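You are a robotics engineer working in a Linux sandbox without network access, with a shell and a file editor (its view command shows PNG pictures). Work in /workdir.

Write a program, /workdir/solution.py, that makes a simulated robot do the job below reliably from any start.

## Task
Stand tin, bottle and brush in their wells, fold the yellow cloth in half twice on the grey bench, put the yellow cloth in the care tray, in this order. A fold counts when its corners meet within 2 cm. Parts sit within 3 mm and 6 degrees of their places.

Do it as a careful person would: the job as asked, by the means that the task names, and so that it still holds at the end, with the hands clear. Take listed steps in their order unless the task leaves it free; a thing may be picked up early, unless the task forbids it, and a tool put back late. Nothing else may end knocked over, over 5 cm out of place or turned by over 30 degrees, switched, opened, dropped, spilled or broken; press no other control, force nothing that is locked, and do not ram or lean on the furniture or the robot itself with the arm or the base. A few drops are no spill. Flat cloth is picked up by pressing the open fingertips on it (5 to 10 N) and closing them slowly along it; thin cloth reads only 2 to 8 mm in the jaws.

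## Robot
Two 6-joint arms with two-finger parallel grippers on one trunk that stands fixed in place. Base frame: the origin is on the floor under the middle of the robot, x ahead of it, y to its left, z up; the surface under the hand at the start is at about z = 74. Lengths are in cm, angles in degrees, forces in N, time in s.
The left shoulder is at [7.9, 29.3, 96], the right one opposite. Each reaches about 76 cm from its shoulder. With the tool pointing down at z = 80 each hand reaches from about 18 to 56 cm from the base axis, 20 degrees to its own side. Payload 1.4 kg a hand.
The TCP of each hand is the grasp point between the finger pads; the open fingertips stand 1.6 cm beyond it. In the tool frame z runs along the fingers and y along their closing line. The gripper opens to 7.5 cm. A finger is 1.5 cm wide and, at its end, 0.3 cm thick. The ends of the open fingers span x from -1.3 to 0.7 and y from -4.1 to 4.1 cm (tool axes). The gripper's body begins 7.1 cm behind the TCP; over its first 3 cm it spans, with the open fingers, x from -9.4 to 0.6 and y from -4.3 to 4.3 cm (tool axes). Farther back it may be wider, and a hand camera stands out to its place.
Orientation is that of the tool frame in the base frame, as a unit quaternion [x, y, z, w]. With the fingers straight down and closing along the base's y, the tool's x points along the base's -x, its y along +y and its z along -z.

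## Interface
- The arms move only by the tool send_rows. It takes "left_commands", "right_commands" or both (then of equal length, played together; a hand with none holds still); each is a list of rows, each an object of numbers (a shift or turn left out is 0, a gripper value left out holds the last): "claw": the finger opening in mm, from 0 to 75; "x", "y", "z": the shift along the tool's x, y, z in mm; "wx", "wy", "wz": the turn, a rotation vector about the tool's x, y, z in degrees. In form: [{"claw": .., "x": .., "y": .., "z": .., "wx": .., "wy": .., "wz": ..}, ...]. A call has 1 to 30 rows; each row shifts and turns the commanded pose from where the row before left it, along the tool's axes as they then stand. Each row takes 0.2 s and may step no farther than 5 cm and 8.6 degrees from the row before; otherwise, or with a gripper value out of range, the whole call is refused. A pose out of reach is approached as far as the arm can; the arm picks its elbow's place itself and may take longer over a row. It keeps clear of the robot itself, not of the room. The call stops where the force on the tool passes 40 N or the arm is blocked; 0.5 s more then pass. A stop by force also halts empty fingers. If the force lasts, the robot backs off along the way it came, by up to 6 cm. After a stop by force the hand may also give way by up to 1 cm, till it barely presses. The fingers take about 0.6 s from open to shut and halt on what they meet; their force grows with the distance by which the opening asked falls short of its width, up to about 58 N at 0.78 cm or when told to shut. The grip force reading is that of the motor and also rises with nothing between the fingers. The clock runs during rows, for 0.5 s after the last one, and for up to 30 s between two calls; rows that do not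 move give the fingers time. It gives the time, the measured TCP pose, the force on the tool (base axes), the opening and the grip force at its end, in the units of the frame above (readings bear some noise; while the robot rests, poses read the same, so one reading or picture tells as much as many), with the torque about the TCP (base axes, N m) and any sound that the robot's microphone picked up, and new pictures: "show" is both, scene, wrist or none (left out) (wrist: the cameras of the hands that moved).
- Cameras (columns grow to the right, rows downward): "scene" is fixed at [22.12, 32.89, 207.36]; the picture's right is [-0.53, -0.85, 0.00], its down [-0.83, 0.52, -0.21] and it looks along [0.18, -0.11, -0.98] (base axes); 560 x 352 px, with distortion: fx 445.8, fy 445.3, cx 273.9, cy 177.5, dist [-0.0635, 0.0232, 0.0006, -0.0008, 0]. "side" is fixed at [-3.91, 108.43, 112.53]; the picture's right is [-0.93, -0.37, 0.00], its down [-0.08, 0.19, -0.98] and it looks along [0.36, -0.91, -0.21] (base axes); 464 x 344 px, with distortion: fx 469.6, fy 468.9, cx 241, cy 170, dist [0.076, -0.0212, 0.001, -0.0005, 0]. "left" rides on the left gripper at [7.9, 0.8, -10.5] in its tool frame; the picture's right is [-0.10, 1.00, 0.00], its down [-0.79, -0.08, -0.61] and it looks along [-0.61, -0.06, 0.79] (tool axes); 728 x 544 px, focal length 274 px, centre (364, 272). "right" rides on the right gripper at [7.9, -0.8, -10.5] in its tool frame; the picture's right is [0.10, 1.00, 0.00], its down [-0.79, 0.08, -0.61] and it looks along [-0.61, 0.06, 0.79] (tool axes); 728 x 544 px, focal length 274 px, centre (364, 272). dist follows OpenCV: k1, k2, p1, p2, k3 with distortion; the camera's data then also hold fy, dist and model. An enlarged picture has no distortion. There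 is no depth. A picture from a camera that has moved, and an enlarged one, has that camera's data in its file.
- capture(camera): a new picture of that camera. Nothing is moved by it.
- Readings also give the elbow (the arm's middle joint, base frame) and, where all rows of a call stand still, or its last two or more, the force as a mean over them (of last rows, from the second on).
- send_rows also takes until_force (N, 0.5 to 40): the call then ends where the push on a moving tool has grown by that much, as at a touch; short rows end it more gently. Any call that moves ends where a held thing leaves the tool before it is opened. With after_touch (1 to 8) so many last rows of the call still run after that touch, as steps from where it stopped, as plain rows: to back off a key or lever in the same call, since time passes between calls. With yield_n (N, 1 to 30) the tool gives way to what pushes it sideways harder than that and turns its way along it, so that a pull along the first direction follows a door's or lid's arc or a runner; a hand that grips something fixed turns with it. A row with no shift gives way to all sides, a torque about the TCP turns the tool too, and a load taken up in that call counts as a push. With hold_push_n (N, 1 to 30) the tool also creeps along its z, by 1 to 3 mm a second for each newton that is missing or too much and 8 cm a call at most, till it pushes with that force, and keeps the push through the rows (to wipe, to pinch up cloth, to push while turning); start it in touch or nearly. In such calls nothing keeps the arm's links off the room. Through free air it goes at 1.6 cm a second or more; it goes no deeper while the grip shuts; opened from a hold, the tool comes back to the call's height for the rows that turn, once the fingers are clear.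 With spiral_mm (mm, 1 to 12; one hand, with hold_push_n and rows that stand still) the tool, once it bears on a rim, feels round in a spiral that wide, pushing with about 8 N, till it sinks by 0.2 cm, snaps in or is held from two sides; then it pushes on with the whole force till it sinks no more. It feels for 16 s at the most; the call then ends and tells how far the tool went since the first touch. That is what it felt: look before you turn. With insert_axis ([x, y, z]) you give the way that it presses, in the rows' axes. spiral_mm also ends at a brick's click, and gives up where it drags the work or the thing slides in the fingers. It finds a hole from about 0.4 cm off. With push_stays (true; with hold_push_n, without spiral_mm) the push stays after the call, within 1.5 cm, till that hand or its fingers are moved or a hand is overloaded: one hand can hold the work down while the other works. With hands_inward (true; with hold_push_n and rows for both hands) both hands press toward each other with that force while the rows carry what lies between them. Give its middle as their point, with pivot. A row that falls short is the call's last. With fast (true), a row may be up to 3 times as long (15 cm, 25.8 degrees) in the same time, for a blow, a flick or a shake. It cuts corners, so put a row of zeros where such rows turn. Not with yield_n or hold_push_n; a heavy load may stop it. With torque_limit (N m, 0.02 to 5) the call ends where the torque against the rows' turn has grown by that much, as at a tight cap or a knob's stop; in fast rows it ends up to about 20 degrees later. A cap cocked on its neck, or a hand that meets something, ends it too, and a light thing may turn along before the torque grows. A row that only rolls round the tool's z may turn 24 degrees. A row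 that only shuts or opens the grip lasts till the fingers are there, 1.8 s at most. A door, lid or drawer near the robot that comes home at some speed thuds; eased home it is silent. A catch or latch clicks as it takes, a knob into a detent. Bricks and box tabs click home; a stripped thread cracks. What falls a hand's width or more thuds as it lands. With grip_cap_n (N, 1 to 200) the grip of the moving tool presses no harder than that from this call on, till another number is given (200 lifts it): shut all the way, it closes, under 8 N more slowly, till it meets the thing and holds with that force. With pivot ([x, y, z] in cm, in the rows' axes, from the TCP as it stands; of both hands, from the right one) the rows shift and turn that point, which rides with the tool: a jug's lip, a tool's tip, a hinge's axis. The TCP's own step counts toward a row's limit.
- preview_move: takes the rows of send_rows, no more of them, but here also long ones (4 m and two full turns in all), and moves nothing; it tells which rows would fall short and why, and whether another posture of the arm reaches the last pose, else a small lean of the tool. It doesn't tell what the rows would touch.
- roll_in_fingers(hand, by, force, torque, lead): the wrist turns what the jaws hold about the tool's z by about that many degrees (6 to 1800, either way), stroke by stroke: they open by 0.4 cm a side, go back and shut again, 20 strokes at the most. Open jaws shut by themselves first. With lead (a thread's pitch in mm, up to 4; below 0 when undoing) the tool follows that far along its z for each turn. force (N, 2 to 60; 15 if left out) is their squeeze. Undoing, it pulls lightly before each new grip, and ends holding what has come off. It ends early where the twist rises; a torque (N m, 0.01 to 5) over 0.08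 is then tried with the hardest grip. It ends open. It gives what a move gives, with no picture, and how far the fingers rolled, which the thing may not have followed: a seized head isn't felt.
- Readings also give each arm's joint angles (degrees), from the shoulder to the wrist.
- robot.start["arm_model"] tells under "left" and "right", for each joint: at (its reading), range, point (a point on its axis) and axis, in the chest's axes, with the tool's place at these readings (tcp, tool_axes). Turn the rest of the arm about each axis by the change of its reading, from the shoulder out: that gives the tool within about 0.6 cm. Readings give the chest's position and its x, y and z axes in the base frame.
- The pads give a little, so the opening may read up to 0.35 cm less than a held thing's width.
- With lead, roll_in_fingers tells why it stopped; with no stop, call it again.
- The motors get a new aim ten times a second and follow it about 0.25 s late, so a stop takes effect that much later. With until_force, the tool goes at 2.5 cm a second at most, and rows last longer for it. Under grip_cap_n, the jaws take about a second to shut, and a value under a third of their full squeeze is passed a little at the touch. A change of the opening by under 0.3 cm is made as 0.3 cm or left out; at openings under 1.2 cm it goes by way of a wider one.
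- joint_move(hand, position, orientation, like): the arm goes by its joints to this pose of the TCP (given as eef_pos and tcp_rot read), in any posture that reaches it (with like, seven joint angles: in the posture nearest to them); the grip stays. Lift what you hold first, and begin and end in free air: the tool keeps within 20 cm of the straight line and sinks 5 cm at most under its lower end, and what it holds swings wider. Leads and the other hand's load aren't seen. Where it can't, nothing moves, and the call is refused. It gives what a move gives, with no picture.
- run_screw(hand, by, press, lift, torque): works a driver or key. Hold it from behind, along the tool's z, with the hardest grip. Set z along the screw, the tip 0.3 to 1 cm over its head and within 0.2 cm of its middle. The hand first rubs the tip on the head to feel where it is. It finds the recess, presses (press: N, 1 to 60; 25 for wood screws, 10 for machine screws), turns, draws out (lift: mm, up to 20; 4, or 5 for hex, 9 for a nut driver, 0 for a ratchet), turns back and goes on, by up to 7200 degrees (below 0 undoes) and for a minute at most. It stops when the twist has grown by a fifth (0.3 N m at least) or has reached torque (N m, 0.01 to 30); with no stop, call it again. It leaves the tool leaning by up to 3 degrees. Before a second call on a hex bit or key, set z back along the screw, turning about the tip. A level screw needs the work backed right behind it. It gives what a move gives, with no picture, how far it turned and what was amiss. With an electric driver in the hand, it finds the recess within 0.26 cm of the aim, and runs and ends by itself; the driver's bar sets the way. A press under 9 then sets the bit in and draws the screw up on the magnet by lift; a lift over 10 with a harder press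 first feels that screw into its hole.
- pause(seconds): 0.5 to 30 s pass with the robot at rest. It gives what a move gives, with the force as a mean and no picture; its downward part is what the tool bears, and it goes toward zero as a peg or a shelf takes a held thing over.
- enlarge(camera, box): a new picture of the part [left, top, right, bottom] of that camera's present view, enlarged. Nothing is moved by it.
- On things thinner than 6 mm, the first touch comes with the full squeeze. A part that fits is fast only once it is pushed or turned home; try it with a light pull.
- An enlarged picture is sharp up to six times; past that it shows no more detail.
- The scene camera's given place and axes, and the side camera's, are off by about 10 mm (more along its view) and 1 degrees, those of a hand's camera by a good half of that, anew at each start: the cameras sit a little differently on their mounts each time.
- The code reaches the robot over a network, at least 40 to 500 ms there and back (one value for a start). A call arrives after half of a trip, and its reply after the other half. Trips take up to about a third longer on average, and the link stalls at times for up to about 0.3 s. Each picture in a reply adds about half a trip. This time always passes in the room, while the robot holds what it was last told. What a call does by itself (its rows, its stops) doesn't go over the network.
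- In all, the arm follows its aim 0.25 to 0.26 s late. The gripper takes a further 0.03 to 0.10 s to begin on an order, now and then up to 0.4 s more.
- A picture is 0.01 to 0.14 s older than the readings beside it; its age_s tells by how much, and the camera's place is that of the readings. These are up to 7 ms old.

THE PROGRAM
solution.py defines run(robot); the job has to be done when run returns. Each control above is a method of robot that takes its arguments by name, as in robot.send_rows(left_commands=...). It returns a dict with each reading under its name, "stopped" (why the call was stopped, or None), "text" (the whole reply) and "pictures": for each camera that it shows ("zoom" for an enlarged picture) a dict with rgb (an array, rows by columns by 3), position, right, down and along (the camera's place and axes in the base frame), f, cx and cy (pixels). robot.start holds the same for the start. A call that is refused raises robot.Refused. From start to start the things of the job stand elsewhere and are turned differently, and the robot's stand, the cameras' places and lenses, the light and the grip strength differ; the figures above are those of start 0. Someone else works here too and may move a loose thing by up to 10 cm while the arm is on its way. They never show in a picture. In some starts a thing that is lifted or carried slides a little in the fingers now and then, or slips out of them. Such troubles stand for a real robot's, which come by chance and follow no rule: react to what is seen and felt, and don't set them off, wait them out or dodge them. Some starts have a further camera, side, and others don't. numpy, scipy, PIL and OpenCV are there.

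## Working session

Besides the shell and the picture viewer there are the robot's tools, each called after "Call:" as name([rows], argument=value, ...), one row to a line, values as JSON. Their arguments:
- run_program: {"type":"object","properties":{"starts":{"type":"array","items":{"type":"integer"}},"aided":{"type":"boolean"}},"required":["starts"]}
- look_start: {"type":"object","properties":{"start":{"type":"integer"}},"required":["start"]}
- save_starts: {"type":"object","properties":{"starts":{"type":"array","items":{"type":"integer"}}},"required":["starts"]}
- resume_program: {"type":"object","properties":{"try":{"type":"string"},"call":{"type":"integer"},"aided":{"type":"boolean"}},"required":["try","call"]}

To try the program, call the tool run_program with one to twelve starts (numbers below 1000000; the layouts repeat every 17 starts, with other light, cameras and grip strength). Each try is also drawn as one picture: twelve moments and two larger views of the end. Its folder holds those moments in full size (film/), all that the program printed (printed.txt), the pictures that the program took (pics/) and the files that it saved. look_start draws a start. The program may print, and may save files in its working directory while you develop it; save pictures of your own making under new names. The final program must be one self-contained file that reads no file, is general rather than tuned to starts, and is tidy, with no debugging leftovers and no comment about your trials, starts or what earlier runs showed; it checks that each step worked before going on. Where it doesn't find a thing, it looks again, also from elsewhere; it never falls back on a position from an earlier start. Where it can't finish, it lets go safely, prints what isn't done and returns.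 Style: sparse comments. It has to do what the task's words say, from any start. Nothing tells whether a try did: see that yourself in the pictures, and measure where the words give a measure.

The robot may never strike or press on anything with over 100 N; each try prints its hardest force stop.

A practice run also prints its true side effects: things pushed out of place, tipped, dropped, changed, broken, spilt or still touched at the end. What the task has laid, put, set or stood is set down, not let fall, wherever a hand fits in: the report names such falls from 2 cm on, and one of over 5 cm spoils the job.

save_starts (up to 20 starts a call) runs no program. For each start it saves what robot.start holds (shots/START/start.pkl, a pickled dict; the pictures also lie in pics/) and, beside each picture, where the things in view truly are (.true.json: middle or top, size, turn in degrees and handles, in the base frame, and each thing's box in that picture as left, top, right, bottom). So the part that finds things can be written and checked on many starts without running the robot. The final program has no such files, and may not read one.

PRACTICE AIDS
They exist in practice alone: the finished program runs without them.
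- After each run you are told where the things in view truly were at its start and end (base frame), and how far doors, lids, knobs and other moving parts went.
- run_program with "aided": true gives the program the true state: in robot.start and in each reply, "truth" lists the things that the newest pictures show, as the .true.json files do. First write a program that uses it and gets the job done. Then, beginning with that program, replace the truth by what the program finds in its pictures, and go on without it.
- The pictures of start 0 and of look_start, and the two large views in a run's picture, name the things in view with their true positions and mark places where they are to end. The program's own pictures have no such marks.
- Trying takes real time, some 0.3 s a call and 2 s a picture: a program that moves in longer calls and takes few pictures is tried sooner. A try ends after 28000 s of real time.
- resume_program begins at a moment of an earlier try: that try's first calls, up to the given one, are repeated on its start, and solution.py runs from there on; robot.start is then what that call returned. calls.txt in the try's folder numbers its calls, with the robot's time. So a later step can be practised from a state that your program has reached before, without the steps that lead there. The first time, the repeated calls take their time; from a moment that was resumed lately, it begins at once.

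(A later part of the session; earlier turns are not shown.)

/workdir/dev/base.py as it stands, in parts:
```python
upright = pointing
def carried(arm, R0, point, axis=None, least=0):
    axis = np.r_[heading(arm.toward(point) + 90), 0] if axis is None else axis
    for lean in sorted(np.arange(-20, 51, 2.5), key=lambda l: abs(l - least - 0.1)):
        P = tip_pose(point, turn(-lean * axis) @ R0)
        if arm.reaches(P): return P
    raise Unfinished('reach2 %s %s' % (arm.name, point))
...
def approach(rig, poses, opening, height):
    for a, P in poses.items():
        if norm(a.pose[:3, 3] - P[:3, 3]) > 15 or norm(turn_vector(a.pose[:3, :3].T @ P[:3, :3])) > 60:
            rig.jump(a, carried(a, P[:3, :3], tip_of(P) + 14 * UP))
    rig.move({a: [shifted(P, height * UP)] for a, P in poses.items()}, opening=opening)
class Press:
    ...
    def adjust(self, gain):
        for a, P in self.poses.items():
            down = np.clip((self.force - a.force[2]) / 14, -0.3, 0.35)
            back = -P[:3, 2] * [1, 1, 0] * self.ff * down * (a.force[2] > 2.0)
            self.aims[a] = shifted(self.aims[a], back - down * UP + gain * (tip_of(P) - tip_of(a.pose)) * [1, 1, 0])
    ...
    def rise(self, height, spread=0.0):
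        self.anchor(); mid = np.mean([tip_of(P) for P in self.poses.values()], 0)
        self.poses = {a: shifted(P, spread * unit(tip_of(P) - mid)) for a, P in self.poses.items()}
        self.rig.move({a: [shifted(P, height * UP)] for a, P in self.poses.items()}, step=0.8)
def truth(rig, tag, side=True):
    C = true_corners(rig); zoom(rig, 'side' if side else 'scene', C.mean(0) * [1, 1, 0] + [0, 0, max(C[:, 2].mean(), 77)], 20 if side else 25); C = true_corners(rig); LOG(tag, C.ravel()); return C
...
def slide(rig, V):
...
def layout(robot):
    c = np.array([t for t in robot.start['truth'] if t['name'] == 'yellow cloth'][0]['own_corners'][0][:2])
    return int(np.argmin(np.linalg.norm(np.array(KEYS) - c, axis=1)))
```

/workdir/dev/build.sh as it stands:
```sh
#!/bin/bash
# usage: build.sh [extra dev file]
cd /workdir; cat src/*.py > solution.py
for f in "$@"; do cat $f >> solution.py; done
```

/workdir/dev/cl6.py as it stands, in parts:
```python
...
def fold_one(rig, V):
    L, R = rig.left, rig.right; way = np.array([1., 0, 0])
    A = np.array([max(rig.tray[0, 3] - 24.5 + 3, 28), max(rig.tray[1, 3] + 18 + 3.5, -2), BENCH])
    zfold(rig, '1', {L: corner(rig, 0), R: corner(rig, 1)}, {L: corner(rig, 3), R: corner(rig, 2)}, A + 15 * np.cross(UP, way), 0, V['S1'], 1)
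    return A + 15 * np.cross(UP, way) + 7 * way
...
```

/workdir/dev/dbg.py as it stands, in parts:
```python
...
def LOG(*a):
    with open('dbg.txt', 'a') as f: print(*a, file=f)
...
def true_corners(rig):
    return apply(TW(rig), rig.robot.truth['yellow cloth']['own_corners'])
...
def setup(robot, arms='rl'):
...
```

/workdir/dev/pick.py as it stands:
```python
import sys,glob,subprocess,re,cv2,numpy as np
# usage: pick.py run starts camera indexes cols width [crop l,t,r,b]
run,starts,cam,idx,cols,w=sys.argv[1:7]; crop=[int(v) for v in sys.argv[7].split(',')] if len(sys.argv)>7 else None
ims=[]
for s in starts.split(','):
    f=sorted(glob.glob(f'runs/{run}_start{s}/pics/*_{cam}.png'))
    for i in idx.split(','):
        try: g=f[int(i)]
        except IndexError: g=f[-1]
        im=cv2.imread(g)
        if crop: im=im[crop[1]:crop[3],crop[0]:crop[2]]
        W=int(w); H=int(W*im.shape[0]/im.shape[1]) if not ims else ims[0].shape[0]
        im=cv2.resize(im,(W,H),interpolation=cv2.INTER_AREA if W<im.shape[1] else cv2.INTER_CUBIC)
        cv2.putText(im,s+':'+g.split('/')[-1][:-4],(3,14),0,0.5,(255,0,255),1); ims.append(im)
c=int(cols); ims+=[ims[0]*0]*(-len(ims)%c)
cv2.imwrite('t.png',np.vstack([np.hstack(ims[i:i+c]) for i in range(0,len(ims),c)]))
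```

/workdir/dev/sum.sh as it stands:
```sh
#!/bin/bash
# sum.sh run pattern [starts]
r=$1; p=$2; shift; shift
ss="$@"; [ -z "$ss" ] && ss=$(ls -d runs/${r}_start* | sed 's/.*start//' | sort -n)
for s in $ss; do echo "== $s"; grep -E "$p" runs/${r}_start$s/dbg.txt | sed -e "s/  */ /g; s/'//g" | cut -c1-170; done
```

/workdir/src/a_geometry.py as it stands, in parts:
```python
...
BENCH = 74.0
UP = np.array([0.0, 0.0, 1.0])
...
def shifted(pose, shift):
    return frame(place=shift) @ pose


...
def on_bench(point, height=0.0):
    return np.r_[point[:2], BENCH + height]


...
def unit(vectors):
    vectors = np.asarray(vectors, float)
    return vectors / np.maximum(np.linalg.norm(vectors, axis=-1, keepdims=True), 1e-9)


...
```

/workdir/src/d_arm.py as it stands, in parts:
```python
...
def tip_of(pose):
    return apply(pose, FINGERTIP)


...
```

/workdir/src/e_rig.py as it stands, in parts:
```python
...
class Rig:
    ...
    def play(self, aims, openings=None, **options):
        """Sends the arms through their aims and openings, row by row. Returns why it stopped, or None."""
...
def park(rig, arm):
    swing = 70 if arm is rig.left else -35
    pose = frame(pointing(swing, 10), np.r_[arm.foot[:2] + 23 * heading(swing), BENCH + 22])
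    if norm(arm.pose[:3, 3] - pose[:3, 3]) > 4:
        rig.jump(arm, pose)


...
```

Call:
run_program(starts=[0,1,2,3,4,5,6,7,8,9,10,11], aided=true)

```text
start 0: the program ran to its end; ended at 214 s after 153 calls; force stops 0; side effects: none; picture: runs/030_start0/film.png
truly, at the start (base frame, cm): green wax tin middle [28.4, 0.7, 75.2], turned -108.0 degrees; wooden polishing brush middle [29.3, -17.4, 75.4], turned 47.0 degrees; leather cream bottle middle [30.2, -25.4, 77.4], turned -87.0 degrees; yellow cloth middle [41.6, 27.6, 74.1], its own corners [[28.5, 45.5, 74.1], [23.9, 15.6, 74.1], [53.9, 10.4, 74.1], [58.4, 40.3, 74.1]], 100% lying open; grey bench top [63.8, 0.3, 74.0], turned -90.0 degrees; care tray top [47.5, -7.0, 74.6], turned -90.0 degrees; wooden care tray middle [47.5, -14.2, 75.2], turned -90.0 degrees
truly, at the end (base frame, cm): green wax tin middle [28.4, 0.7, 75.2], turned -108.0 degrees; wooden polishing brush middle [29.3, -17.4, 75.4], turned 47.0 degrees; leather cream bottle middle [30.2, -25.4, 77.4], turned -87.0 degrees; yellow cloth middle [32.3, 31.6, 74.3], its own corners [[26.8, 47.3, 74.7], [24.8, 18.0, 74.4], [23.8, 17.7, 74.1], [27.5, 47.5, 74.1]], 52% lying open; grey bench top [63.8, 0.3, 74.0], turned -90.0 degrees; care tray top [47.5, -7.0, 74.6], turned -90.0 degrees; wooden care tray middle [47.5, -14.2, 75.2], turned -90.0 degrees

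start 1: the program ran to its end; ended at 227 s after 150 calls; force stops 0; side effects: none; picture: runs/030_start1/film.png
truly, at the start (base frame, cm): green wax tin middle [38.7, -9.0, 75.2], turned -86.0 degrees; wooden polishing brush middle [40.3, -30.0, 75.4], turned 2.0 degrees; leather cream bottle middle [38.3, -39.3, 77.4], turned -66.0 degrees; yellow cloth middle [53.2, 15.3, 74.1], its own corners [[37.3, 30.7, 74.1], [37.8, 0.5, 74.1], [68.2, 0.4, 74.1], [67.6, 30.7, 74.1]], 100% lying open; grey bench top [73.7, -9.7, 74.0], turned -90.0 degrees; care tray top [57.5, -17.0, 74.6], turned -90.0 degrees; wooden care tray middle [57.5, -24.2, 75.2], turned -90.0 degrees
truly, at the end (base frame, cm): green wax tin middle [38.7, -9.0, 75.2], turned -86.0 degrees; wooden polishing brush middle [40.3, -30.0, 75.4], turned 2.0 degrees; leather cream bottle middle [38.3, -39.3, 77.4], turned -66.0 degrees; yellow cloth middle [38.7, 18.4, 74.2], its own corners [[34.9, 34.5, 74.4], [29.9, 5.4, 73.8], [29.7, 4.9, 73.2], [34.9, 34.6, 74.1]], 51% lying open; grey bench top [73.7, -9.7, 74.0], turned -90.0 degrees; care tray top [57.5, -17.0, 74.6], turned -90.0 degrees; glue brush middle [14.2, 70.6, 76.3], turned -170.0 degrees; white charger middle [27.7, 81.8, 86.6], turned -90.0 degrees; glue-caked board middle [-8.3, 79.6, 77.0], turned -179.0 degrees; wooden care tray middle [57.5, -24.2, 75.2], turned -90.0 degrees

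start 2: the program ran to its end; ended at 254 s after 153 calls; force stops 0; side effects: none; picture: runs/030_start2/film.png
truly, at the start (base frame, cm): green wax tin middle [35.9, -5.9, 75.2], turned -87.0 degrees; wooden polishing brush middle [34.9, -18.1, 75.4], turned 150.0 degrees; leather cream bottle middle [33.8, -34.1, 77.4], turned -108.0 degrees; yellow cloth middle [53.1, 21.5, 74.1], its own corners [[38.0, 37.8, 74.1], [36.9, 7.5, 74.1], [67.3, 5.8, 74.1], [68.4, 36.1, 74.1]], 100% lying open; grey bench top [68.7, -4.7, 74.0], turned -90.0 degrees; care tray top [52.5, -12.0, 74.6], turned -90.0 degrees; wooden care tray middle [52.5, -19.2, 75.2], turned -90.0 degrees
truly, at the end (base frame, cm): green wax tin middle [35.9, -5.9, 75.2], turned -87.0 degrees; wooden polishing brush middle [34.9, -18.1, 75.4], turned 150.0 degrees; leather cream bottle middle [33.8, -34.1, 77.4], turned -108.0 degrees; yellow cloth middle [34.4, 26.5, 74.2], its own corners [[28.0, 42.1, 75.0], [26.3, 13.1, 73.0], [27.1, 12.0, 74.1], [29.4, 42.1, 74.1]], 52% lying open; grey bench top [68.7, -4.7, 74.0], turned -90.0 degrees; care tray top [52.5, -12.0, 74.6], turned -90.0 degrees; glue brush middle [9.2, 75.6, 76.3], turned -170.0 degrees; white charger middle [22.7, 86.8, 86.6], turned -90.0 degrees; wooden care tray middle [52.5, -19.2, 75.2], turned -90.0 degrees
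truly, parts that move: brown mailer right front ear turns from 90 (shut) to 0 (open) degrees: -0 at the start, -0 to -0 on the way, -0 at the end; brown mailer front wall turns from 90 (shut) to 0 (open) degrees: 0 at the start, 0 to 0 on the way, 0 at the end; brown mailer right outer wall turns from 90 (shut) to 0 (open) degrees: -0 at the start, -0 to -0 on the way, -0 at the end

start 3: the program ran to its end; ended at 247 s after 154 calls; force stops 0; side effects: none; picture: runs/030_start3/film.png
truly, at the start (base frame, cm): green wax tin middle [37.1, -15.5, 75.2], turned -101.0 degrees; wooden polishing brush middle [39.1, -28.6, 75.4], turned -126.0 degrees; leather cream bottle middle [42.6, -36.1, 77.4], turned -73.0 degrees; yellow cloth middle [54.0, 18.8, 74.1], its own corners [[37.0, 33.1, 74.1], [39.7, 2.9, 74.1], [70.0, 5.0, 74.1], [67.3, 35.2, 74.1]], 100% lying open; grey bench top [73.7, -9.7, 74.0], turned -90.0 degrees; care tray top [57.5, -17.0, 74.6], turned -90.0 degrees; wooden care tray middle [57.5, -24.2, 75.2], turned -90.0 degrees
truly, at the end (base frame, cm): green wax tin middle [37.1, -15.5, 75.2], turned -101.0 degrees; wooden polishing brush middle [39.1, -28.6, 75.4], turned -126.0 degrees; leather cream bottle middle [42.6, -36.1, 77.4], turned -73.0 degrees; yellow cloth middle [39.0, 22.9, 74.2], its own corners [[33.4, 38.7, 74.2], [30.6, 9.1, 74.2], [30.3, 9.2, 73.5], [35.1, 39.0, 74.1]], 52% lying open; grey bench top [73.7, -9.7, 74.0], turned -90.0 degrees; care tray top [57.5, -17.0, 74.6], turned -90.0 degrees; glue brush middle [14.2, 70.6, 76.3], turned -170.0 degrees; white charger middle [27.7, 81.8, 86.6], turned -90.0 degrees; crusted glue pot middle [-8.1, 79.6, 81.3], turned 180.0 degrees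; glue-caked board middle [-8.3, 79.6, 77.0], turned -179.0 degrees; wooden care tray middle [57.5, -24.2, 75.2], turned -90.0 degrees

start 4: the program ran to its end; ended at 260 s after 159 calls; force stops 0; side effects: none; picture: runs/030_start4/film.png
truly, at the start (base frame, cm): green wax tin middle [39.8, -11.7, 75.2], turned -80.0 degrees; wooden polishing brush middle [40.3, -25.4, 75.4], turned -136.0 degrees; leather cream bottle middle [42.4, -36.7, 77.4], turned -73.0 degrees; yellow cloth middle [53.2, 19.4, 74.1], its own corners [[37.5, 35.1, 74.1], [37.6, 4.8, 74.1], [67.9, 4.3, 74.1], [67.9, 34.5, 74.1]], 100% lying open; grey bench top [73.7, -9.7, 74.0], turned -90.0 degrees; care tray top [57.5, -17.0, 74.6], turned -90.0 degrees; wooden care tray middle [57.5, -24.2, 75.2], turned -90.0 degrees
truly, at the end (base frame, cm): green wax tin middle [39.8, -11.7, 75.2], turned -80.0 degrees; wooden polishing brush middle [40.3, -25.4, 75.4], turned -136.0 degrees; leather cream bottle middle [42.4, -36.7, 77.4], turned -73.0 degrees; yellow cloth middle [41.4, 18.9, 74.3], its own corners [[37.9, 35.3, 74.5], [32.5, 6.0, 74.7], [31.7, 5.5, 74.1], [37.9, 35.2, 74.1]], 52% lying open; grey bench top [73.7, -9.7, 74.0], turned -90.0 degrees; care tray top [57.5, -17.0, 74.6], turned -90.0 degrees; glue brush middle [14.2, 70.6, 76.3], turned -170.0 degrees; white charger middle [27.7, 81.8, 86.6], turned -90.0 degrees; crusted glue pot middle [-8.1, 79.6, 81.3], turned 180.0 degrees; wooden care tray middle [57.5, -24.2, 75.2], turned -90.0 degrees; glue-caked board middle [-8.3, 79.6, 77.0], turned -179.0 degrees

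start 5: the program ran to its end; ended at 221 s after 156 calls; force stops 0; side effects: none; picture: runs/030_start5/film.png
truly, at the start (base frame, cm): green wax tin middle [39.3, -16.3, 75.2], turned -105.0 degrees; wooden polishing brush middle [40.0, -29.9, 75.4], turned 47.0 degrees; leather cream bottle middle [40.9, -39.4, 77.4], turned -84.0 degrees; yellow cloth middle [54.2, 11.4, 74.1], its own corners [[38.5, 27.0, 74.1], [38.6, -3.2, 74.1], [69.0, -3.7, 74.1], [68.9, 26.6, 74.1]], 100% lying open; grey bench top [73.7, -9.7, 74.0], turned -90.0 degrees; care tray top [57.5, -17.0, 74.6], turned -90.0 degrees
truly, at the end (base frame, cm): green wax tin middle [39.3, -16.3, 75.2], turned -105.0 degrees; wooden polishing brush middle [40.0, -29.9, 75.4], turned 47.0 degrees; leather cream bottle middle [40.9, -39.4, 77.4], turned -84.0 degrees; yellow cloth middle [39.1, 18.4, 74.3], its own corners [[34.0, 33.9, 74.2], [31.5, 4.7, 74.7], [30.8, 4.2, 74.0], [34.2, 34.3, 74.1]], 52% lying open; grey bench top [73.7, -9.7, 74.0], turned -90.0 degrees; care tray top [57.5, -17.0, 74.6], turned -90.0 degrees; glue brush middle [14.2, 70.6, 76.3], turned -170.0 degrees; white charger middle [27.7, 81.8, 86.6], turned -90.0 degrees; crusted glue pot middle [-8.1, 79.6, 81.3], turned 180.0 degrees; glue-caked board middle [-8.3, 79.6, 77.0], turned -179.0 degrees

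start 6: the program ran to its end; ended at 244 s after 152 calls; force stops 0; side effects: none; picture: runs/030_start6/film.png
truly, at the start (base frame, cm): green wax tin middle [35.3, -5.2, 75.2], turned -113.0 degrees; wooden polishing brush middle [34.1, -18.5, 75.4], turned -114.0 degrees; leather cream bottle middle [36.0, -28.0, 77.4], turned -86.0 degrees; yellow cloth middle [53.0, 25.0, 74.1], its own corners [[33.6, 35.8, 74.1], [42.0, 6.7, 74.1], [71.3, 14.5, 74.1], [63.0, 43.6, 74.1]], 100% lying open; grey bench top [68.8, 0.3, 74.0], turned -90.0 degrees; care tray top [52.5, -7.0, 74.6], turned -90.0 degrees; wooden care tray middle [52.5, -14.2, 75.2], turned -90.0 degrees
truly, at the end (base frame, cm): green wax tin middle [35.3, -5.2, 75.2], turned -113.0 degrees; wooden polishing brush middle [34.1, -18.5, 75.4], turned -114.0 degrees; leather cream bottle middle [36.0, -28.0, 77.4], turned -86.0 degrees; yellow cloth middle [34.6, 32.6, 74.3], its own corners [[29.1, 48.3, 74.5], [27.3, 18.7, 74.4], [26.4, 18.4, 74.1], [29.3, 48.5, 74.1]], 52% lying open; grey bench top [68.8, 0.3, 74.0], turned -90.0 degrees; care tray top [52.5, -7.0, 74.6], turned -90.0 degrees; wooden care tray middle [52.5, -14.2, 75.2], turned -90.0 degrees

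start 7: the program ran to its end; ended at 218 s after 153 calls; force stops 0; side effects: none; picture: runs/030_start7/film.png
truly, at the start (base frame, cm): green wax tin middle [39.6, -16.5, 75.2], turned -90.0 degrees; wooden polishing brush middle [39.1, -28.1, 75.4], turned 129.0 degrees; leather cream bottle middle [39.2, -36.9, 77.4], turned -101.0 degrees; yellow cloth middle [55.9, 14.1, 74.1], its own corners [[36.8, 25.4, 74.1], [44.4, -3.9, 74.1], [74.0, 3.2, 74.1], [66.4, 32.5, 74.1]], 100% lying open; grey bench top [73.7, -9.7, 74.0], turned -90.0 degrees; care tray top [57.5, -17.0, 74.6], turned -90.0 degrees
truly, at the end (base frame, cm): green wax tin middle [39.6, -16.5, 75.2], turned -90.0 degrees; wooden polishing brush middle [39.1, -28.1, 75.4], turned 129.0 degrees; leather cream bottle middle [39.2, -36.9, 77.4], turned -101.0 degrees; yellow cloth middle [41.3, 16.8, 74.3], its own corners [[35.1, 31.9, 74.5], [34.4, 3.7, 76.5], [33.4, 2.6, 74.1], [35.9, 32.6, 74.1]], 52% lying open; grey bench top [73.7, -9.7, 74.0], turned -90.0 degrees; care tray top [57.5, -17.0, 74.6], turned -90.0 degrees; glue brush middle [14.2, 70.6, 76.3], turned -170.0 degrees; white charger middle [27.7, 81.8, 86.6], turned -90.0 degrees; crusted glue pot middle [-8.1, 79.6, 81.3], turned 180.0 degrees; glue-caked board middle [-8.3, 79.6, 77.0], turned -179.0 degrees; wooden care tray middle [57.5, -24.2, 75.2], turned -90.0 degrees

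start 8: the program ran to its end; ended at 262 s after 155 calls; force stops 1, the hardest at 40 N; side effects: none; picture: runs/030_start8/film.png
truly, at the start (base frame, cm): green wax tin middle [38.9, -13.2, 75.2], turned -73.0 degrees; wooden polishing brush middle [37.7, -28.7, 75.4], turned -7.0 degrees; leather cream bottle middle [41.9, -38.1, 77.4], turned -104.0 degrees; yellow cloth middle [50.4, 15.3, 74.1], its own corners [[33.3, 29.5, 74.1], [36.2, -0.6, 74.1], [66.5, 1.6, 74.1], [63.7, 31.7, 74.1]], 100% lying open; grey bench top [73.7, -9.7, 74.0], turned -90.0 degrees; care tray top [57.5, -17.0, 74.6], turned -90.0 degrees; wooden care tray middle [57.5, -24.2, 75.2], turned -90.0 degrees
truly, at the end (base frame, cm): green wax tin middle [38.9, -13.2, 75.2], turned -73.0 degrees; wooden polishing brush middle [37.7, -28.7, 75.4], turned -7.0 degrees; leather cream bottle middle [41.9, -38.1, 77.4], turned -104.0 degrees; yellow cloth middle [41.1, 19.3, 74.3], its own corners [[36.3, 35.2, 74.3], [33.0, 6.1, 75.1], [33.1, 5.2, 74.1], [36.8, 35.2, 74.1]], 51% lying open; grey bench top [73.7, -9.7, 74.0], turned -90.0 degrees; care tray top [57.5, -17.0, 74.6], turned -90.0 degrees

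start 9: the program ran to its end; ended at 262 s after 156 calls; force stops 0; side effects: none; picture: runs/030_start9/film.png
truly, at the start (base frame, cm): green wax tin middle [27.8, -16.7, 75.2], turned -108.0 degrees; wooden polishing brush middle [30.3, -30.4, 75.4], turned 147.0 degrees; leather cream bottle middle [28.3, -40.7, 77.4], turned -88.0 degrees; yellow cloth middle [46.8, 11.5, 74.1], its own corners [[34.3, 29.8, 74.1], [28.7, 0.1, 74.1], [58.5, -6.1, 74.1], [64.0, 23.6, 74.1]], 100% lying open; grey bench top [63.7, -14.7, 74.0], turned -90.0 degrees; care tray top [47.5, -22.0, 74.6], turned -90.0 degrees; wooden care tray middle [47.5, -29.2, 75.2], turned -90.0 degrees
truly, at the end (base frame, cm): green wax tin middle [27.8, -16.7, 75.2], turned -108.0 degrees; wooden polishing brush middle [30.3, -30.4, 75.4], turned 147.0 degrees; leather cream bottle middle [28.3, -40.7, 77.4], turned -88.0 degrees; yellow cloth middle [31.7, 24.1, 74.3], its own corners [[26.4, 39.9, 74.6], [23.6, 10.4, 74.7], [23.2, 10.0, 74.1], [26.9, 40.1, 74.1]], 52% lying open; grey bench top [63.7, -14.7, 74.0], turned -90.0 degrees; care tray top [47.5, -22.0, 74.6], turned -90.0 degrees; glue brush middle [4.2, 65.6, 76.3], turned -170.0 degrees; wooden care tray middle [47.5, -29.2, 75.2], turned -90.0 degrees; crusted glue pot middle [-18.1, 74.6, 81.3], turned 180.0 degrees; glue-caked board middle [-18.3, 74.6, 77.0], turned -179.0 degrees; thread spool middle [15.4, 93.3, 79.6], turned 180.0 degrees

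start 10: the program ran to its end; ended at 250 s after 156 calls; force stops 0; side effects: none; picture: runs/030_start10/film.png
truly, at the start (base frame, cm): green wax tin middle [32.2, -11.1, 75.2], turned -94.0 degrees; wooden polishing brush middle [33.9, -24.1, 75.4], turned 65.0 degrees; leather cream bottle middle [33.9, -32.2, 77.4], turned -118.0 degrees; yellow cloth middle [47.7, 21.5, 74.1], its own corners [[38.1, 41.4, 74.1], [28.2, 12.8, 74.1], [56.7, 2.4, 74.1], [66.6, 31.0, 74.1]], 100% lying open; grey bench top [68.7, -4.7, 74.0], turned -90.0 degrees; care tray top [52.5, -12.0, 74.6], turned -90.0 degrees; wooden care tray middle [52.5, -19.2, 75.2], turned -90.0 degrees
truly, at the end (base frame, cm): green wax tin middle [32.2, -11.1, 75.2], turned -94.0 degrees; wooden polishing brush middle [33.9, -24.1, 75.4], turned 65.0 degrees; leather cream bottle middle [33.9, -32.2, 77.4], turned -118.0 degrees; yellow cloth middle [34.6, 26.0, 74.3], its own corners [[28.9, 41.6, 74.6], [27.1, 12.0, 74.4], [26.6, 11.7, 74.1], [29.5, 41.9, 74.1]], 51% lying open; grey bench top [68.7, -4.7, 74.0], turned -90.0 degrees; care tray top [52.5, -12.0, 74.6], turned -90.0 degrees; wooden care tray middle [52.5, -19.2, 75.2], turned -90.0 degrees
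truly, parts that move: brown mailer front wall turns from 90 (shut) to 0 (open) degrees: 0 at the start, 0 to 0 on the way, 0 at the end

start 11: the program ran to its end; ended at 245 s after 156 calls; force stops 0; side effects: none; picture: runs/030_start11/film.png
truly, at the start (base frame, cm): green wax tin middle [40.8, -14.8, 75.2], turned -110.0 degrees; wooden polishing brush middle [39.9, -28.7, 75.4], turned -38.0 degrees; leather cream bottle middle [39.5, -38.2, 77.4], turned -64.0 degrees; yellow cloth middle [56.2, 13.7, 74.1], its own corners [[39.7, 28.5, 74.1], [41.4, -1.7, 74.1], [71.8, -0.5, 74.1], [70.0, 29.7, 74.1]], 100% lying open; grey bench top [73.7, -9.7, 74.0], turned -90.0 degrees; care tray top [57.5, -17.0, 74.6], turned -90.0 degrees; wooden care tray middle [57.5, -24.2, 75.2], turned -90.0 degrees
truly, at the end (base frame, cm): green wax tin middle [40.8, -14.8, 75.2], turned -110.0 degrees; wooden polishing brush middle [39.9, -28.7, 75.4], turned -38.0 degrees; leather cream bottle middle [39.5, -38.2, 77.4], turned -64.0 degrees; yellow cloth middle [38.2, 21.7, 74.2], its own corners [[32.4, 37.0, 75.2], [29.5, 8.8, 72.4], [29.7, 8.3, 72.4], [34.8, 37.9, 74.1]], 52% lying open; grey bench top [73.7, -9.7, 74.0], turned -90.0 degrees; care tray top [57.5, -17.0, 74.6], turned -90.0 degrees; glue brush middle [14.2, 70.6, 76.3], turned -170.0 degrees; white charger middle [27.7, 81.8, 86.6], turned -90.0 degrees; crusted glue pot middle [-8.1, 79.6, 81.3], turned 180.0 degrees; glue-caked board middle [-8.3, 79.6, 77.0], turned -179.0 degrees; wooden care tray middle [57.5, -24.2, 75.2], turned -90.0 degrees
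```

```bash
cd /workdir && dev/sum.sh 030 'OVER|drag end' | cut -c1-200; sed -n '/^strip/,/^OVER/p' runs/030_start5/dbg.txt | cut -c1-200; python3 dev/pick.py 030 5,6,1 left -13,-12,-11 3 480
```

```text
== 0
drag end [0.05 0.14 0.1 ] [-3.6 -4. 7.2]
OVER wanted 25.0 got 10.7 dir -96 held [-11.8 0.7 -11.6 0.1] pairs [0.3, -0.7, 0.7, -0.4, 1.1, 0.4] [0.3, -0.7, 0.6, -0.4, 1.1, 0.4]
== 1
drag end [ 0.21 -0.03 0.07] [-2. -3. 8.3]
OVER wanted 23.7 got 6.2 dir -100 held [-14.8 0.4 -14.8 0.1] pairs [0.1, -0.2, 0.3, -0.6, 0.5, 0.7] [0.0, -0.1, 0.3, -0.6, 0.3, 0.9]
== 2
drag end [ 0.04 0.15 -0.2 ] [-1.3 -2.6 7.8]
OVER wanted 25.4 got 10.5 dir -93 held [-12.5 1. -12.5 0.1] pairs [0.2, -1.3, 0.9, -0.9, -0.5, 0.8] [0.1, -1.4, 0.9, -1.0, -0.9, -1.0]
== 3
drag end [ 0.08 0.03 -0.21] [-1.8 -2.5 7.7]
OVER wanted 21.0 got 7.2 dir -97 held [-10.5 0.2 -10.1 0.1] pairs [0.6, -1.2, 0.2, 0.1, 0.7, 0.7] [0.6, -1.6, 0.1, 0.0, 0.6, 1.0]
== 4
drag end [ 0.01 0.11 -0.5 ] [-3.4 -3.7 7.9]
OVER wanted 25.2 got 7.0 dir -100 held [-14.6 0.5 -14.6 0.1] pairs [0.0, -0.1, 0.4, -0.6, 0.8, 0.7] [0.0, 0.0, 0.4, -0.5, 0.7, 0.6]
== 5
drag end [ 0.24 0.19 -0.19] [-1.9 -1.6 7.6]
OVER wanted 25.5 got 6.7 dir -96 held [-15.4 0.3 -15. 0.1] pairs [0.5, -0.1, 0.1, -0.5, 0.6, 0.6] [0.4, -0.1, 0.2, -0.6, 0.5, 0.7]
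== 6
drag end [ 0.17 0.08 -0.3 ] [-1.7 -4.1 7.6]
OVER wanted 24.7 got 11.2 dir -95 held [-10.9 0.5 -10.8 0.1] pairs [0.2, -0.3, 0.4, -0.4, 0.9, 0.5] [0.1, -0.2, 0.4, -0.4, 0.9, 0.4]
== 7
drag end [ 0.1 0.3 -0.08] [-0.4 -2.7 7.9]
OVER wanted 26.3 got 6.7 dir -92 held [-17.5 0.5 -16.8 0.1] pairs [0.8, -0.6, 0.2, -1.2, 0.9, 2.3] [0.7, -0.7, 0.4, -1.2, 0.9, 2.4]
== 8
drag end [ 0.23 0.06 -0.22] [-2.1 -3.5 7. ]
OVER wanted 25.8 got 8.4 dir -96 held [-14.5 0.4 -14.6 0.1] pairs [0.1, -0.5, 0.3, -0.9, -0.2, 1.0] [-0.0, -0.5, 0.3, -0.8, -0.2, 1.1]
== 9
drag end [-0.02 0. -0.22] [-2.7 -2.7 8.4]
OVER wanted 16.1 got 7.9 dir -95 held [-4.8 0.6 -4.6 0.1] pairs [0.3, -0.5, 0.5, -0.5, 0.4, 0.6] [0.3, -0.5, 0.5, -0.4, 0.4, 0.6]
== 10
drag end [ 0.28 -0.08 -0.38] [-1.4 -3.1 7.7]
OVER wanted 25.3 got 9.4 dir -95 held [-12.6 0.6 -12.3 0.1] pairs [0.4, -0.6, 0.5, -0.4, 0.5, 0.4] [0.3, -0.6, 0.5, -0.3, 0.5, 0.3]
== 11
drag end [ 0.24 0.07 -0.11] [-2.3 -2.8 7.5]
OVER wanted 23.4 got 8.4 dir -99 held [-11.9 1.2 -11. 0.1] pairs [0.3, -1.1, 0.3, -0.4, 0.2, 0.5] [1.3, -2.2, 1.1, -0.4, -0.2, 0.2]
strip [35.93 28.6  74.2  35.54 -0.7  74.7  34.94 -1.2  74.1  36.03 29.1  74.1 ]
  #102 joint_move t=130.4 real=0.9 {'hand': 'left'} l p=[41.59, 18.4, 90.21] F=[-4.1, 1.2, 0.1] T=[-0.07, 0.0, 0.01] w=3.82 g=0 
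  #103 send_rows t=131.4 real=0.7 {'left_commands': 2} l p=[41.02, 18.36, 90.32] F=[-2.6, 0.8, -1.4] T=[-0.05, -0.02, 0.01] w=3.82 g=0 
  #104 send_rows t=133.3 real=1.5 {'left_commands': 7} l p=[40.77, 18.38, 79.56] F=[0.2, -0.2, 0.3] T=[-0.04, 0.08, -0.02] w=6.01 g=0 
  #105 send_rows t=134.7 real=1.6 {'left_commands': 4} l p=[40.7, 18.29, 76.92] F=[0.6, 1.1, 0.7] T=[-0.03, 0.05, -0.02] w=6.01 g=0 
  #106 send_rows t=135.9 real=0.9 {'left_commands': 3} l p=[40.59, 18.22, 76.93] F=[-2.6, 1.3, 0.6] T=[-0.03, -0.04, -0.04] w=6.01 g=0 
  #107 send_rows t=137.1 real=0.9 {'left_commands': 3} l p=[41.07, 18.24, 77.2] F=[-1.9, 0.8, 1.5] T=[-0.05, -0.04, 0.03] w=6.01 g=0 
  #108 send_rows t=138.7 real=1.7 {'left_commands': 5} l p=[41.1, 18.25, 76.21] F=[0.1, 0.1, 0.9] T=[-0.02, 0.03, 0.01] w=6.01 g=0 
  #109 send_rows t=139.8 real=1.2 {'left_commands': 3} l p=[41.04, 18.28, 75.89] F=[-0.5, 0.0, 1.7] T=[0.01, 0.04, 0.01] w=6.01 g=0 
  #110 send_rows t=141.0 real=1.7 {'left_commands': 3} l p=[41.07, 18.23, 75.73] F=[-0.1, -0.6, 2.3] T=[0.01, 0.03, 0.01] w=6.01 g=0 
  #111 send_rows t=142.2 real=2.7 {'left_commands': 3} l p=[41.08, 18.26, 75.7] F=[-0.9, -0.3, 4.6] T=[0.1, 0.02, 0.0] w=6.01 g=0 
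  #112 send_rows t=143.3 real=2.0 {'left_commands': 3} l p=[41.08, 18.27, 75.68] F=[-0.3, 0.1, 6.5] T=[0.07, 0.0, 0.03] w=6.01 g=0 
  #113 send_rows t=144.5 real=2.1 {'left_commands': 3} l p=[41.07, 18.28, 75.7] F=[-0.5, -1.1, 6.9] T=[0.08, 0.04, 0.03] w=6.01 g=0 
  #114 send_rows t=146.1 real=4.1 {'left_commands': 5} l p=[41.08, 20.1, 75.69] F=[2.8, -4.0, 10.5] T=[0.31, -0.01, 0.04] w=5.98 g=0 
  #115 send_rows t=147.7 real=4.9 {'left_commands': 5} l p=[41.01, 23.57, 75.69] F=[2.9, -3.9, 10.3] T=[0.32, 0.0, 0.03] w=5.98 g=0 
  #116 send_rows t=149.2 real=4.3 {'left_commands': 5} l p=[41.03, 26.59, 75.68] F=[2.6, -2.7, 9.9] T=[0.28, -0.02, 0.03] w=5.98 g=0 
  #117 send_rows t=150.8 real=5.8 {'left_commands': 5} l p=[40.98, 29.69, 75.67] F=[2.5, -2.0, 9.2] T=[0.23, -0.05, 0.05] w=5.98 g=0 
  #118 send_rows t=152.4 real=5.0 {'left_commands': 5} l p=[40.91, 32.49, 75.69] F=[0.6, -3.0, 8.7] T=[0.24, -0.06, 0.02] w=5.98 g=0 
  #119 send_rows t=154.0 real=5.8 {'left_commands': 5} l p=[40.67, 35.64, 75.71] F=[-2.9, -2.7, 5.7] T=[0.11, -0.02, 0.03] w=6.01 g=0 
  #120 send_rows t=155.6 real=6.0 {'left_commands': 5} l p=[41.31, 38.36, 75.68] F=[-3.6, -2.6, 7.1] T=[0.17, -0.05, 0.0] w=6.01 g=0 
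  #121 send_rows t=157.1 real=6.4 {'left_commands': 5} l p=[41.38, 41.09, 75.67] F=[-3.7, -2.7, 7.4] T=[0.12, -0.02, 0.04] w=6.01 g=0 
  #122 send_rows t=158.7 real=6.9 {'left_commands': 5} l p=[41.23, 44.08, 75.72] F=[-3.2, -3.3, 7.3] T=[0.14, -0.02, 0.05] w=6.01 g=0 
  #123 send_rows t=160.3 real=4.9 {'left_commands': 5} l p=[41.24, 44.08, 75.72] F=[-1.9, -1.6, 7.6] T=[0.11, -0.02, 0.03] w=6.01 g=0 
drag end [ 0.24  0.19 -0.19] [-1.9 -1.6  7.6]
  #124 send_rows t=166.9 real=9.6 {'left_commands': 30} l p=[41.24, 42.03, 81.16] F=[-4.3, -0.7, 0.6] T=[0.03, -0.03, 0.04] w=6.01 g=0 
  #125 send_rows t=168.7 real=2.1 {'left_commands': 6} l p=[40.95, 44.24, 81.71] F=[-3.3, -1.8, 0.8] T=[0.03, -0.01, 0.01] w=6.01 g=0 
  #126 enlarge t=168.7 real=0.9 {'camera': 'side', 'box': [295, 176, 464, 301]} 
over [36.35 35.59 74.3  33.56  6.4  74.7  32.96  5.9  74.   36.45 35.99 74.1 ]
  #127 capture t=168.7 real=1.3 {'camera': 'left'} 
OVER wanted 25.5 got 6.7 dir -96 held [-15.4   0.3 -15.    0.1] pairs [0.5, -0.1, 0.1, -0.5, 0.6, 0.6] [0.4, -0.1, 0.2, -0.6, 0.5, 0.7]
```

View /workdir/t.png

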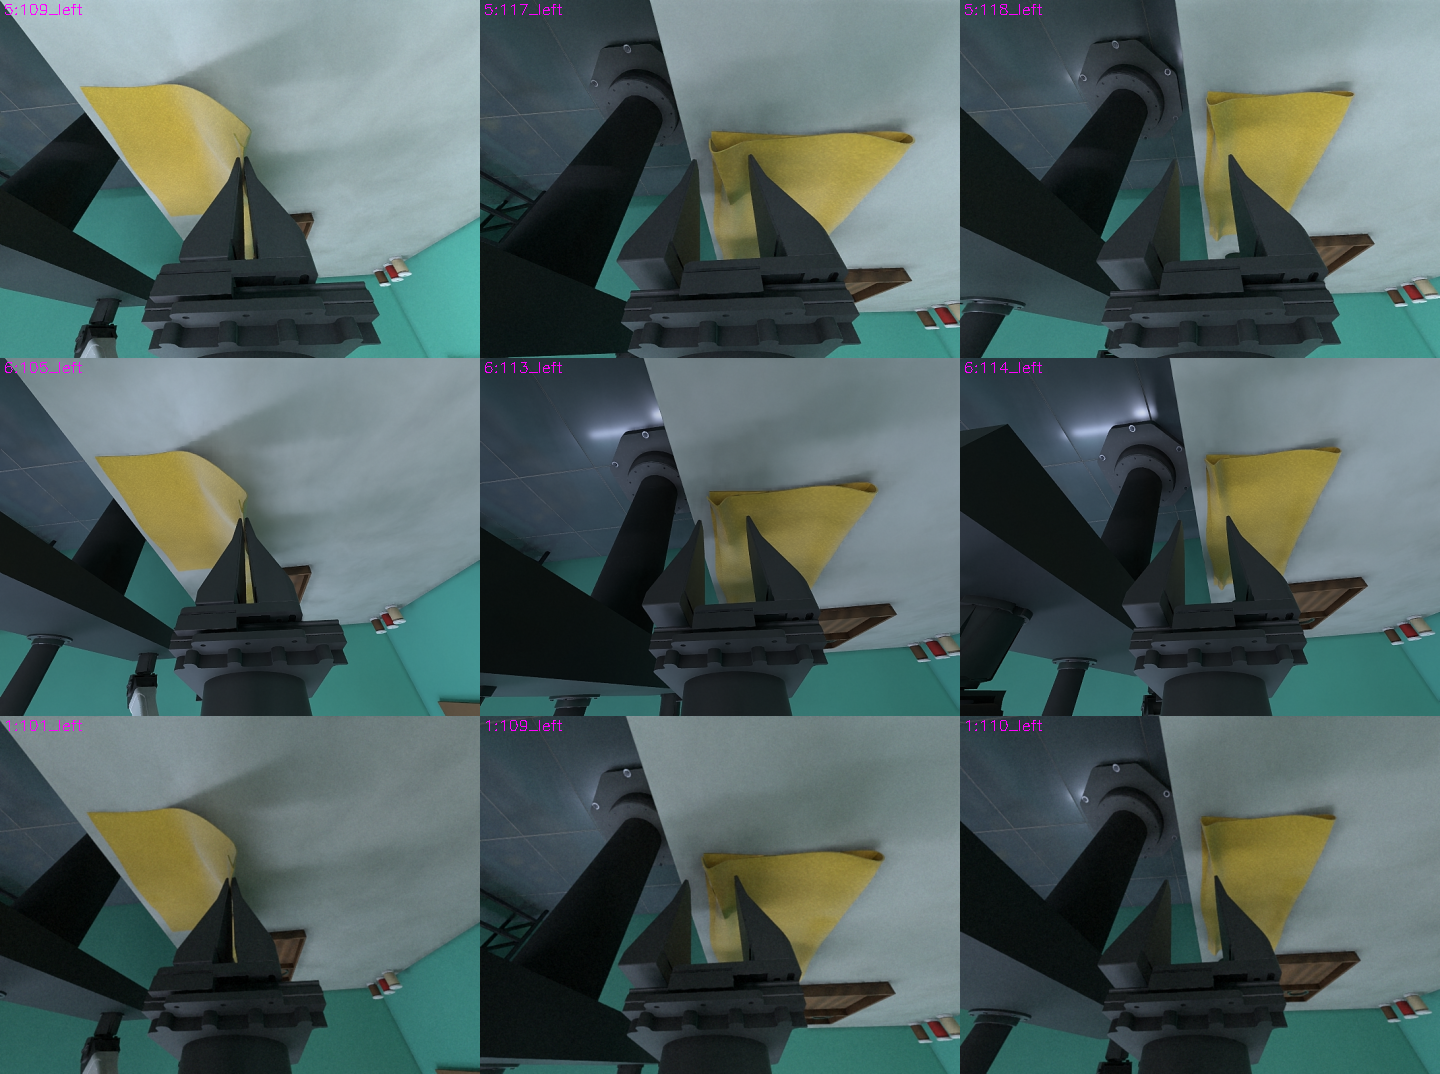

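```bash
cd /workdir && cat > dev/x16.py <<'EOF'
@guarded
def run(robot):
    k = layout(robot); rig = setup(robot); rng = np.random.default_rng(k); L = rig.left
    S1 = dict(kind='end', depth=3.7, gap=0.7, rise=0.12, follow=1, inset=2.6, force=7, pace=1, hem=(2.8, 2.1), h=1.8, open=4.0, rfollow=1, leans=(10, 15, 20, 25, 30, 35))
    V = dict(S1=S1); slide(rig, V); fold_one(rig, V); park(rig, rig.right); T = lambda idx: true_corners(rig)[rig.o][idx]
    for t in range(12):
        W, yaw, lean, force, speed = [v[rng.integers(len(v))] for v in ((0, 0, 5), (0, -80), (0, 20), (2, 4, 8), (0.7, 3.5))]
        lead, tail = ([0, 3], [1, 2])[::1 if T([0, 3]).mean(0)[1] < 34 else -1]
        way = unit(on_bench(T(lead).mean(0)) - on_bench(T(tail).mean(0))); far = np.cross(UP, way); far *= np.sign(far[0])
        P = carried(L, upright(yaw, lean), on_bench(T(lead).mean(0), 0.3) - 8 * way + 6.5 * far); C0 = true_corners(rig)[rig.o]
        approach(rig, {L: P}, W, 3); p = Press(rig, {L: P}, force); t0 = tip_of(L.pose); F0 = L.force; n = int(3 / speed / 0.2) + 1; Fs = []
        for _ in range(2):
            p.adjust(0.0); aims = [shifted(p.aims[L], 3 * s * way) for s in np.linspace(0, 1, n + 1)[1:]]; p.aims[L] = aims[-1]; rig.play({L: aims}); Fs.append([L.force @ way, L.force[2]])
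        went = (tip_of(L.pose) - t0) @ way; z = tip_of(L.pose)[2] - BENCH; p.rise(3); C = truth(rig, 'dragged', False)[rig.o]
        LOG('DRAG', W, yaw, '%.0f' % np.degrees(np.arccos(-P[2, 2])), force, speed, '%.0f' % np.sign(way[1]), '%.1f %.2f' % (went, z), *((C - C0)[lead + tail] @ way / went).round(2), *np.mean(Fs, 0).round(1))
EOF
dev/build.sh dev/dbg.py dev/base.py dev/cl6.py dev/cl8.py dev/x16.py && python3 -c "import solution"
```

```text
(no output)
```

Call:
run_program(starts=[0,1,4,6,9], aided=true)

```text
start 0: the program ran to its end; ended at 361 s after 244 calls; force stops 0; side effects: none; picture: runs/031_start0/film.png
truly, at the start (base frame, cm): green wax tin middle [28.4, 0.7, 75.2], turned -108.0 degrees; wooden polishing brush middle [29.3, -17.4, 75.4], turned 47.0 degrees; leather cream bottle middle [30.2, -25.4, 77.4], turned -87.0 degrees; yellow cloth middle [41.6, 27.6, 74.1], its own corners [[28.5, 45.5, 74.1], [23.9, 15.6, 74.1], [53.9, 10.4, 74.1], [58.4, 40.3, 74.1]], 100% lying open; grey bench top [63.8, 0.3, 74.0], turned -90.0 degrees; care tray top [47.5, -7.0, 74.6], turned -90.0 degrees; wooden care tray middle [47.5, -14.2, 75.2], turned -90.0 degrees
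truly, at the end (base frame, cm): green wax tin middle [28.4, 0.7, 75.2], turned -108.0 degrees; wooden polishing brush middle [29.3, -17.4, 75.4], turned 47.0 degrees; leather cream bottle middle [30.2, -25.4, 77.4], turned -87.0 degrees; yellow cloth middle [34.6, 18.8, 74.3], its own corners [[24.4, 31.6, 74.8], [30.7, 3.6, 74.1], [31.4, 3.0, 74.1], [24.7, 31.8, 74.1]], 51% lying open; grey bench top [63.8, 0.3, 74.0], turned -90.0 degrees; care tray top [47.4, -7.5, 74.6], turned -89.0 degrees; wooden care tray middle [47.5, -14.7, 75.2], turned -89.0 degrees

start 1: the program ran to its end; ended at 407 s after 246 calls; force stops 0; side effects: none; picture: runs/031_start1/film.png
truly, at the start (base frame, cm): green wax tin middle [38.7, -9.0, 75.2], turned -86.0 degrees; wooden polishing brush middle [40.3, -30.0, 75.4], turned 2.0 degrees; leather cream bottle middle [38.3, -39.3, 77.4], turned -66.0 degrees; yellow cloth middle [53.2, 15.3, 74.1], its own corners [[37.3, 30.7, 74.1], [37.8, 0.5, 74.1], [68.2, 0.4, 74.1], [67.6, 30.7, 74.1]], 100% lying open; grey bench top [73.7, -9.7, 74.0], turned -90.0 degrees; care tray top [57.5, -17.0, 74.6], turned -90.0 degrees; wooden care tray middle [57.5, -24.2, 75.2], turned -90.0 degrees
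truly, at the end (base frame, cm): green wax tin middle [38.7, -9.0, 75.2], turned -86.0 degrees; wooden polishing brush middle [40.3, -30.0, 75.4], turned 2.0 degrees; leather cream bottle middle [38.3, -39.3, 77.4], turned -66.0 degrees; yellow cloth middle [42.5, 22.4, 74.3], its own corners [[34.2, 36.8, 74.3], [38.2, 7.4, 74.8], [37.5, 6.7, 74.1], [34.1, 36.8, 74.1]], 52% lying open; grey bench top [73.7, -9.7, 74.0], turned -90.0 degrees; care tray top [57.5, -17.0, 74.6], turned -90.0 degrees; rolled leather strap middle [55.0, 20.3, 48.1], turned -90.0 degrees; wooden care tray middle [57.5, -24.2, 75.2], turned -90.0 degrees

start 4: the program ran to its end; ended at 425 s after 253 calls; force stops 0; side effects: none; picture: runs/031_start4/film.png
truly, at the start (base frame, cm): green wax tin middle [39.8, -11.7, 75.2], turned -80.0 degrees; wooden polishing brush middle [40.3, -25.4, 75.4], turned -136.0 degrees; leather cream bottle middle [42.4, -36.7, 77.4], turned -73.0 degrees; yellow cloth middle [53.2, 19.4, 74.1], its own corners [[37.5, 35.1, 74.1], [37.6, 4.8, 74.1], [67.9, 4.3, 74.1], [67.9, 34.5, 74.1]], 100% lying open; grey bench top [73.7, -9.7, 74.0], turned -90.0 degrees; care tray top [57.5, -17.0, 74.6], turned -90.0 degrees; wooden care tray middle [57.5, -24.2, 75.2], turned -90.0 degrees
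truly, at the end (base frame, cm): green wax tin middle [39.8, -11.7, 75.2], turned -80.0 degrees; wooden polishing brush middle [40.3, -25.4, 75.4], turned -136.0 degrees; leather cream bottle middle [42.4, -36.7, 77.4], turned -73.0 degrees; yellow cloth middle [42.9, 19.0, 74.3], its own corners [[34.5, 33.1, 74.2], [38.4, 4.0, 74.6], [37.8, 3.5, 74.1], [34.7, 33.5, 74.1]], 52% lying open; grey bench top [73.7, -9.7, 74.0], turned -90.0 degrees; care tray top [57.5, -17.0, 74.6], turned -90.0 degrees; rolled leather strap middle [55.0, 20.3, 48.1], turned -90.0 degrees; wooden care tray middle [57.5, -24.2, 75.2], turned -90.0 degrees; grey stiffener panel middle [62.2, 17.3, 38.2], turned -90.0 degrees

start 6: the program ran to its end; ended at 411 s after 251 calls; force stops 0; side effects: none; picture: runs/031_start6/film.png
truly, at the start (base frame, cm): green wax tin middle [35.3, -5.2, 75.2], turned -113.0 degrees; wooden polishing brush middle [34.1, -18.5, 75.4], turned -114.0 degrees; leather cream bottle middle [36.0, -28.0, 77.4], turned -86.0 degrees; yellow cloth middle [53.0, 25.0, 74.1], its own corners [[33.6, 35.8, 74.1], [42.0, 6.7, 74.1], [71.3, 14.5, 74.1], [63.0, 43.6, 74.1]], 100% lying open; grey bench top [68.8, 0.3, 74.0], turned -90.0 degrees; care tray top [52.5, -7.0, 74.6], turned -90.0 degrees; wooden care tray middle [52.5, -14.2, 75.2], turned -90.0 degrees
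truly, at the end (base frame, cm): green wax tin middle [35.3, -5.2, 75.2], turned -113.0 degrees; wooden polishing brush middle [34.1, -18.5, 75.4], turned -114.0 degrees; leather cream bottle middle [36.0, -28.0, 77.4], turned -86.0 degrees; yellow cloth middle [35.3, 22.5, 74.2], its own corners [[25.1, 35.9, 73.5], [31.9, 6.9, 74.4], [31.1, 6.7, 74.1], [26.2, 36.4, 74.1]], 52% lying open; grey bench top [68.8, 0.3, 74.0], turned -90.0 degrees; care tray top [52.5, -7.0, 74.6], turned -90.0 degrees; wooden care tray middle [52.5, -14.2, 75.2], turned -90.0 degrees; rolled leather strap middle [50.0, 30.3, 48.1], turned -90.0 degrees

start 9: the program ran to its end; ended at 438 s after 258 calls; force stops 0; side effects: none; picture: runs/031_start9/film.png
truly, at the start (base frame, cm): green wax tin middle [27.8, -16.7, 75.2], turned -108.0 degrees; wooden polishing brush middle [30.3, -30.4, 75.4], turned 147.0 degrees; leather cream bottle middle [28.3, -40.7, 77.4], turned -88.0 degrees; yellow cloth middle [46.8, 11.5, 74.1], its own corners [[34.3, 29.8, 74.1], [28.7, 0.1, 74.1], [58.5, -6.1, 74.1], [64.0, 23.6, 74.1]], 100% lying open; grey bench top [63.7, -14.7, 74.0], turned -90.0 degrees; care tray top [47.5, -22.0, 74.6], turned -90.0 degrees; wooden care tray middle [47.5, -29.2, 75.2], turned -90.0 degrees
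truly, at the end (base frame, cm): green wax tin middle [27.8, -16.7, 75.2], turned -108.0 degrees; wooden polishing brush middle [30.3, -30.4, 75.4], turned 147.0 degrees; leather cream bottle middle [28.3, -40.7, 77.4], turned -88.0 degrees; yellow cloth middle [34.1, 23.5, 74.3], its own corners [[27.1, 38.7, 74.5], [27.9, 8.9, 74.7], [27.7, 8.4, 74.1], [27.2, 38.7, 74.1]], 51% lying open; grey bench top [63.7, -14.7, 74.0], turned -90.0 degrees; care tray top [47.5, -22.0, 74.6], turned -90.0 degrees; rolled leather strap middle [45.0, 15.3, 48.1], turned -90.0 degrees; wooden care tray middle [47.5, -29.2, 75.2], turned -90.0 degrees; grey stiffener panel middle [52.2, 12.3, 38.2], turned -90.0 degrees
```

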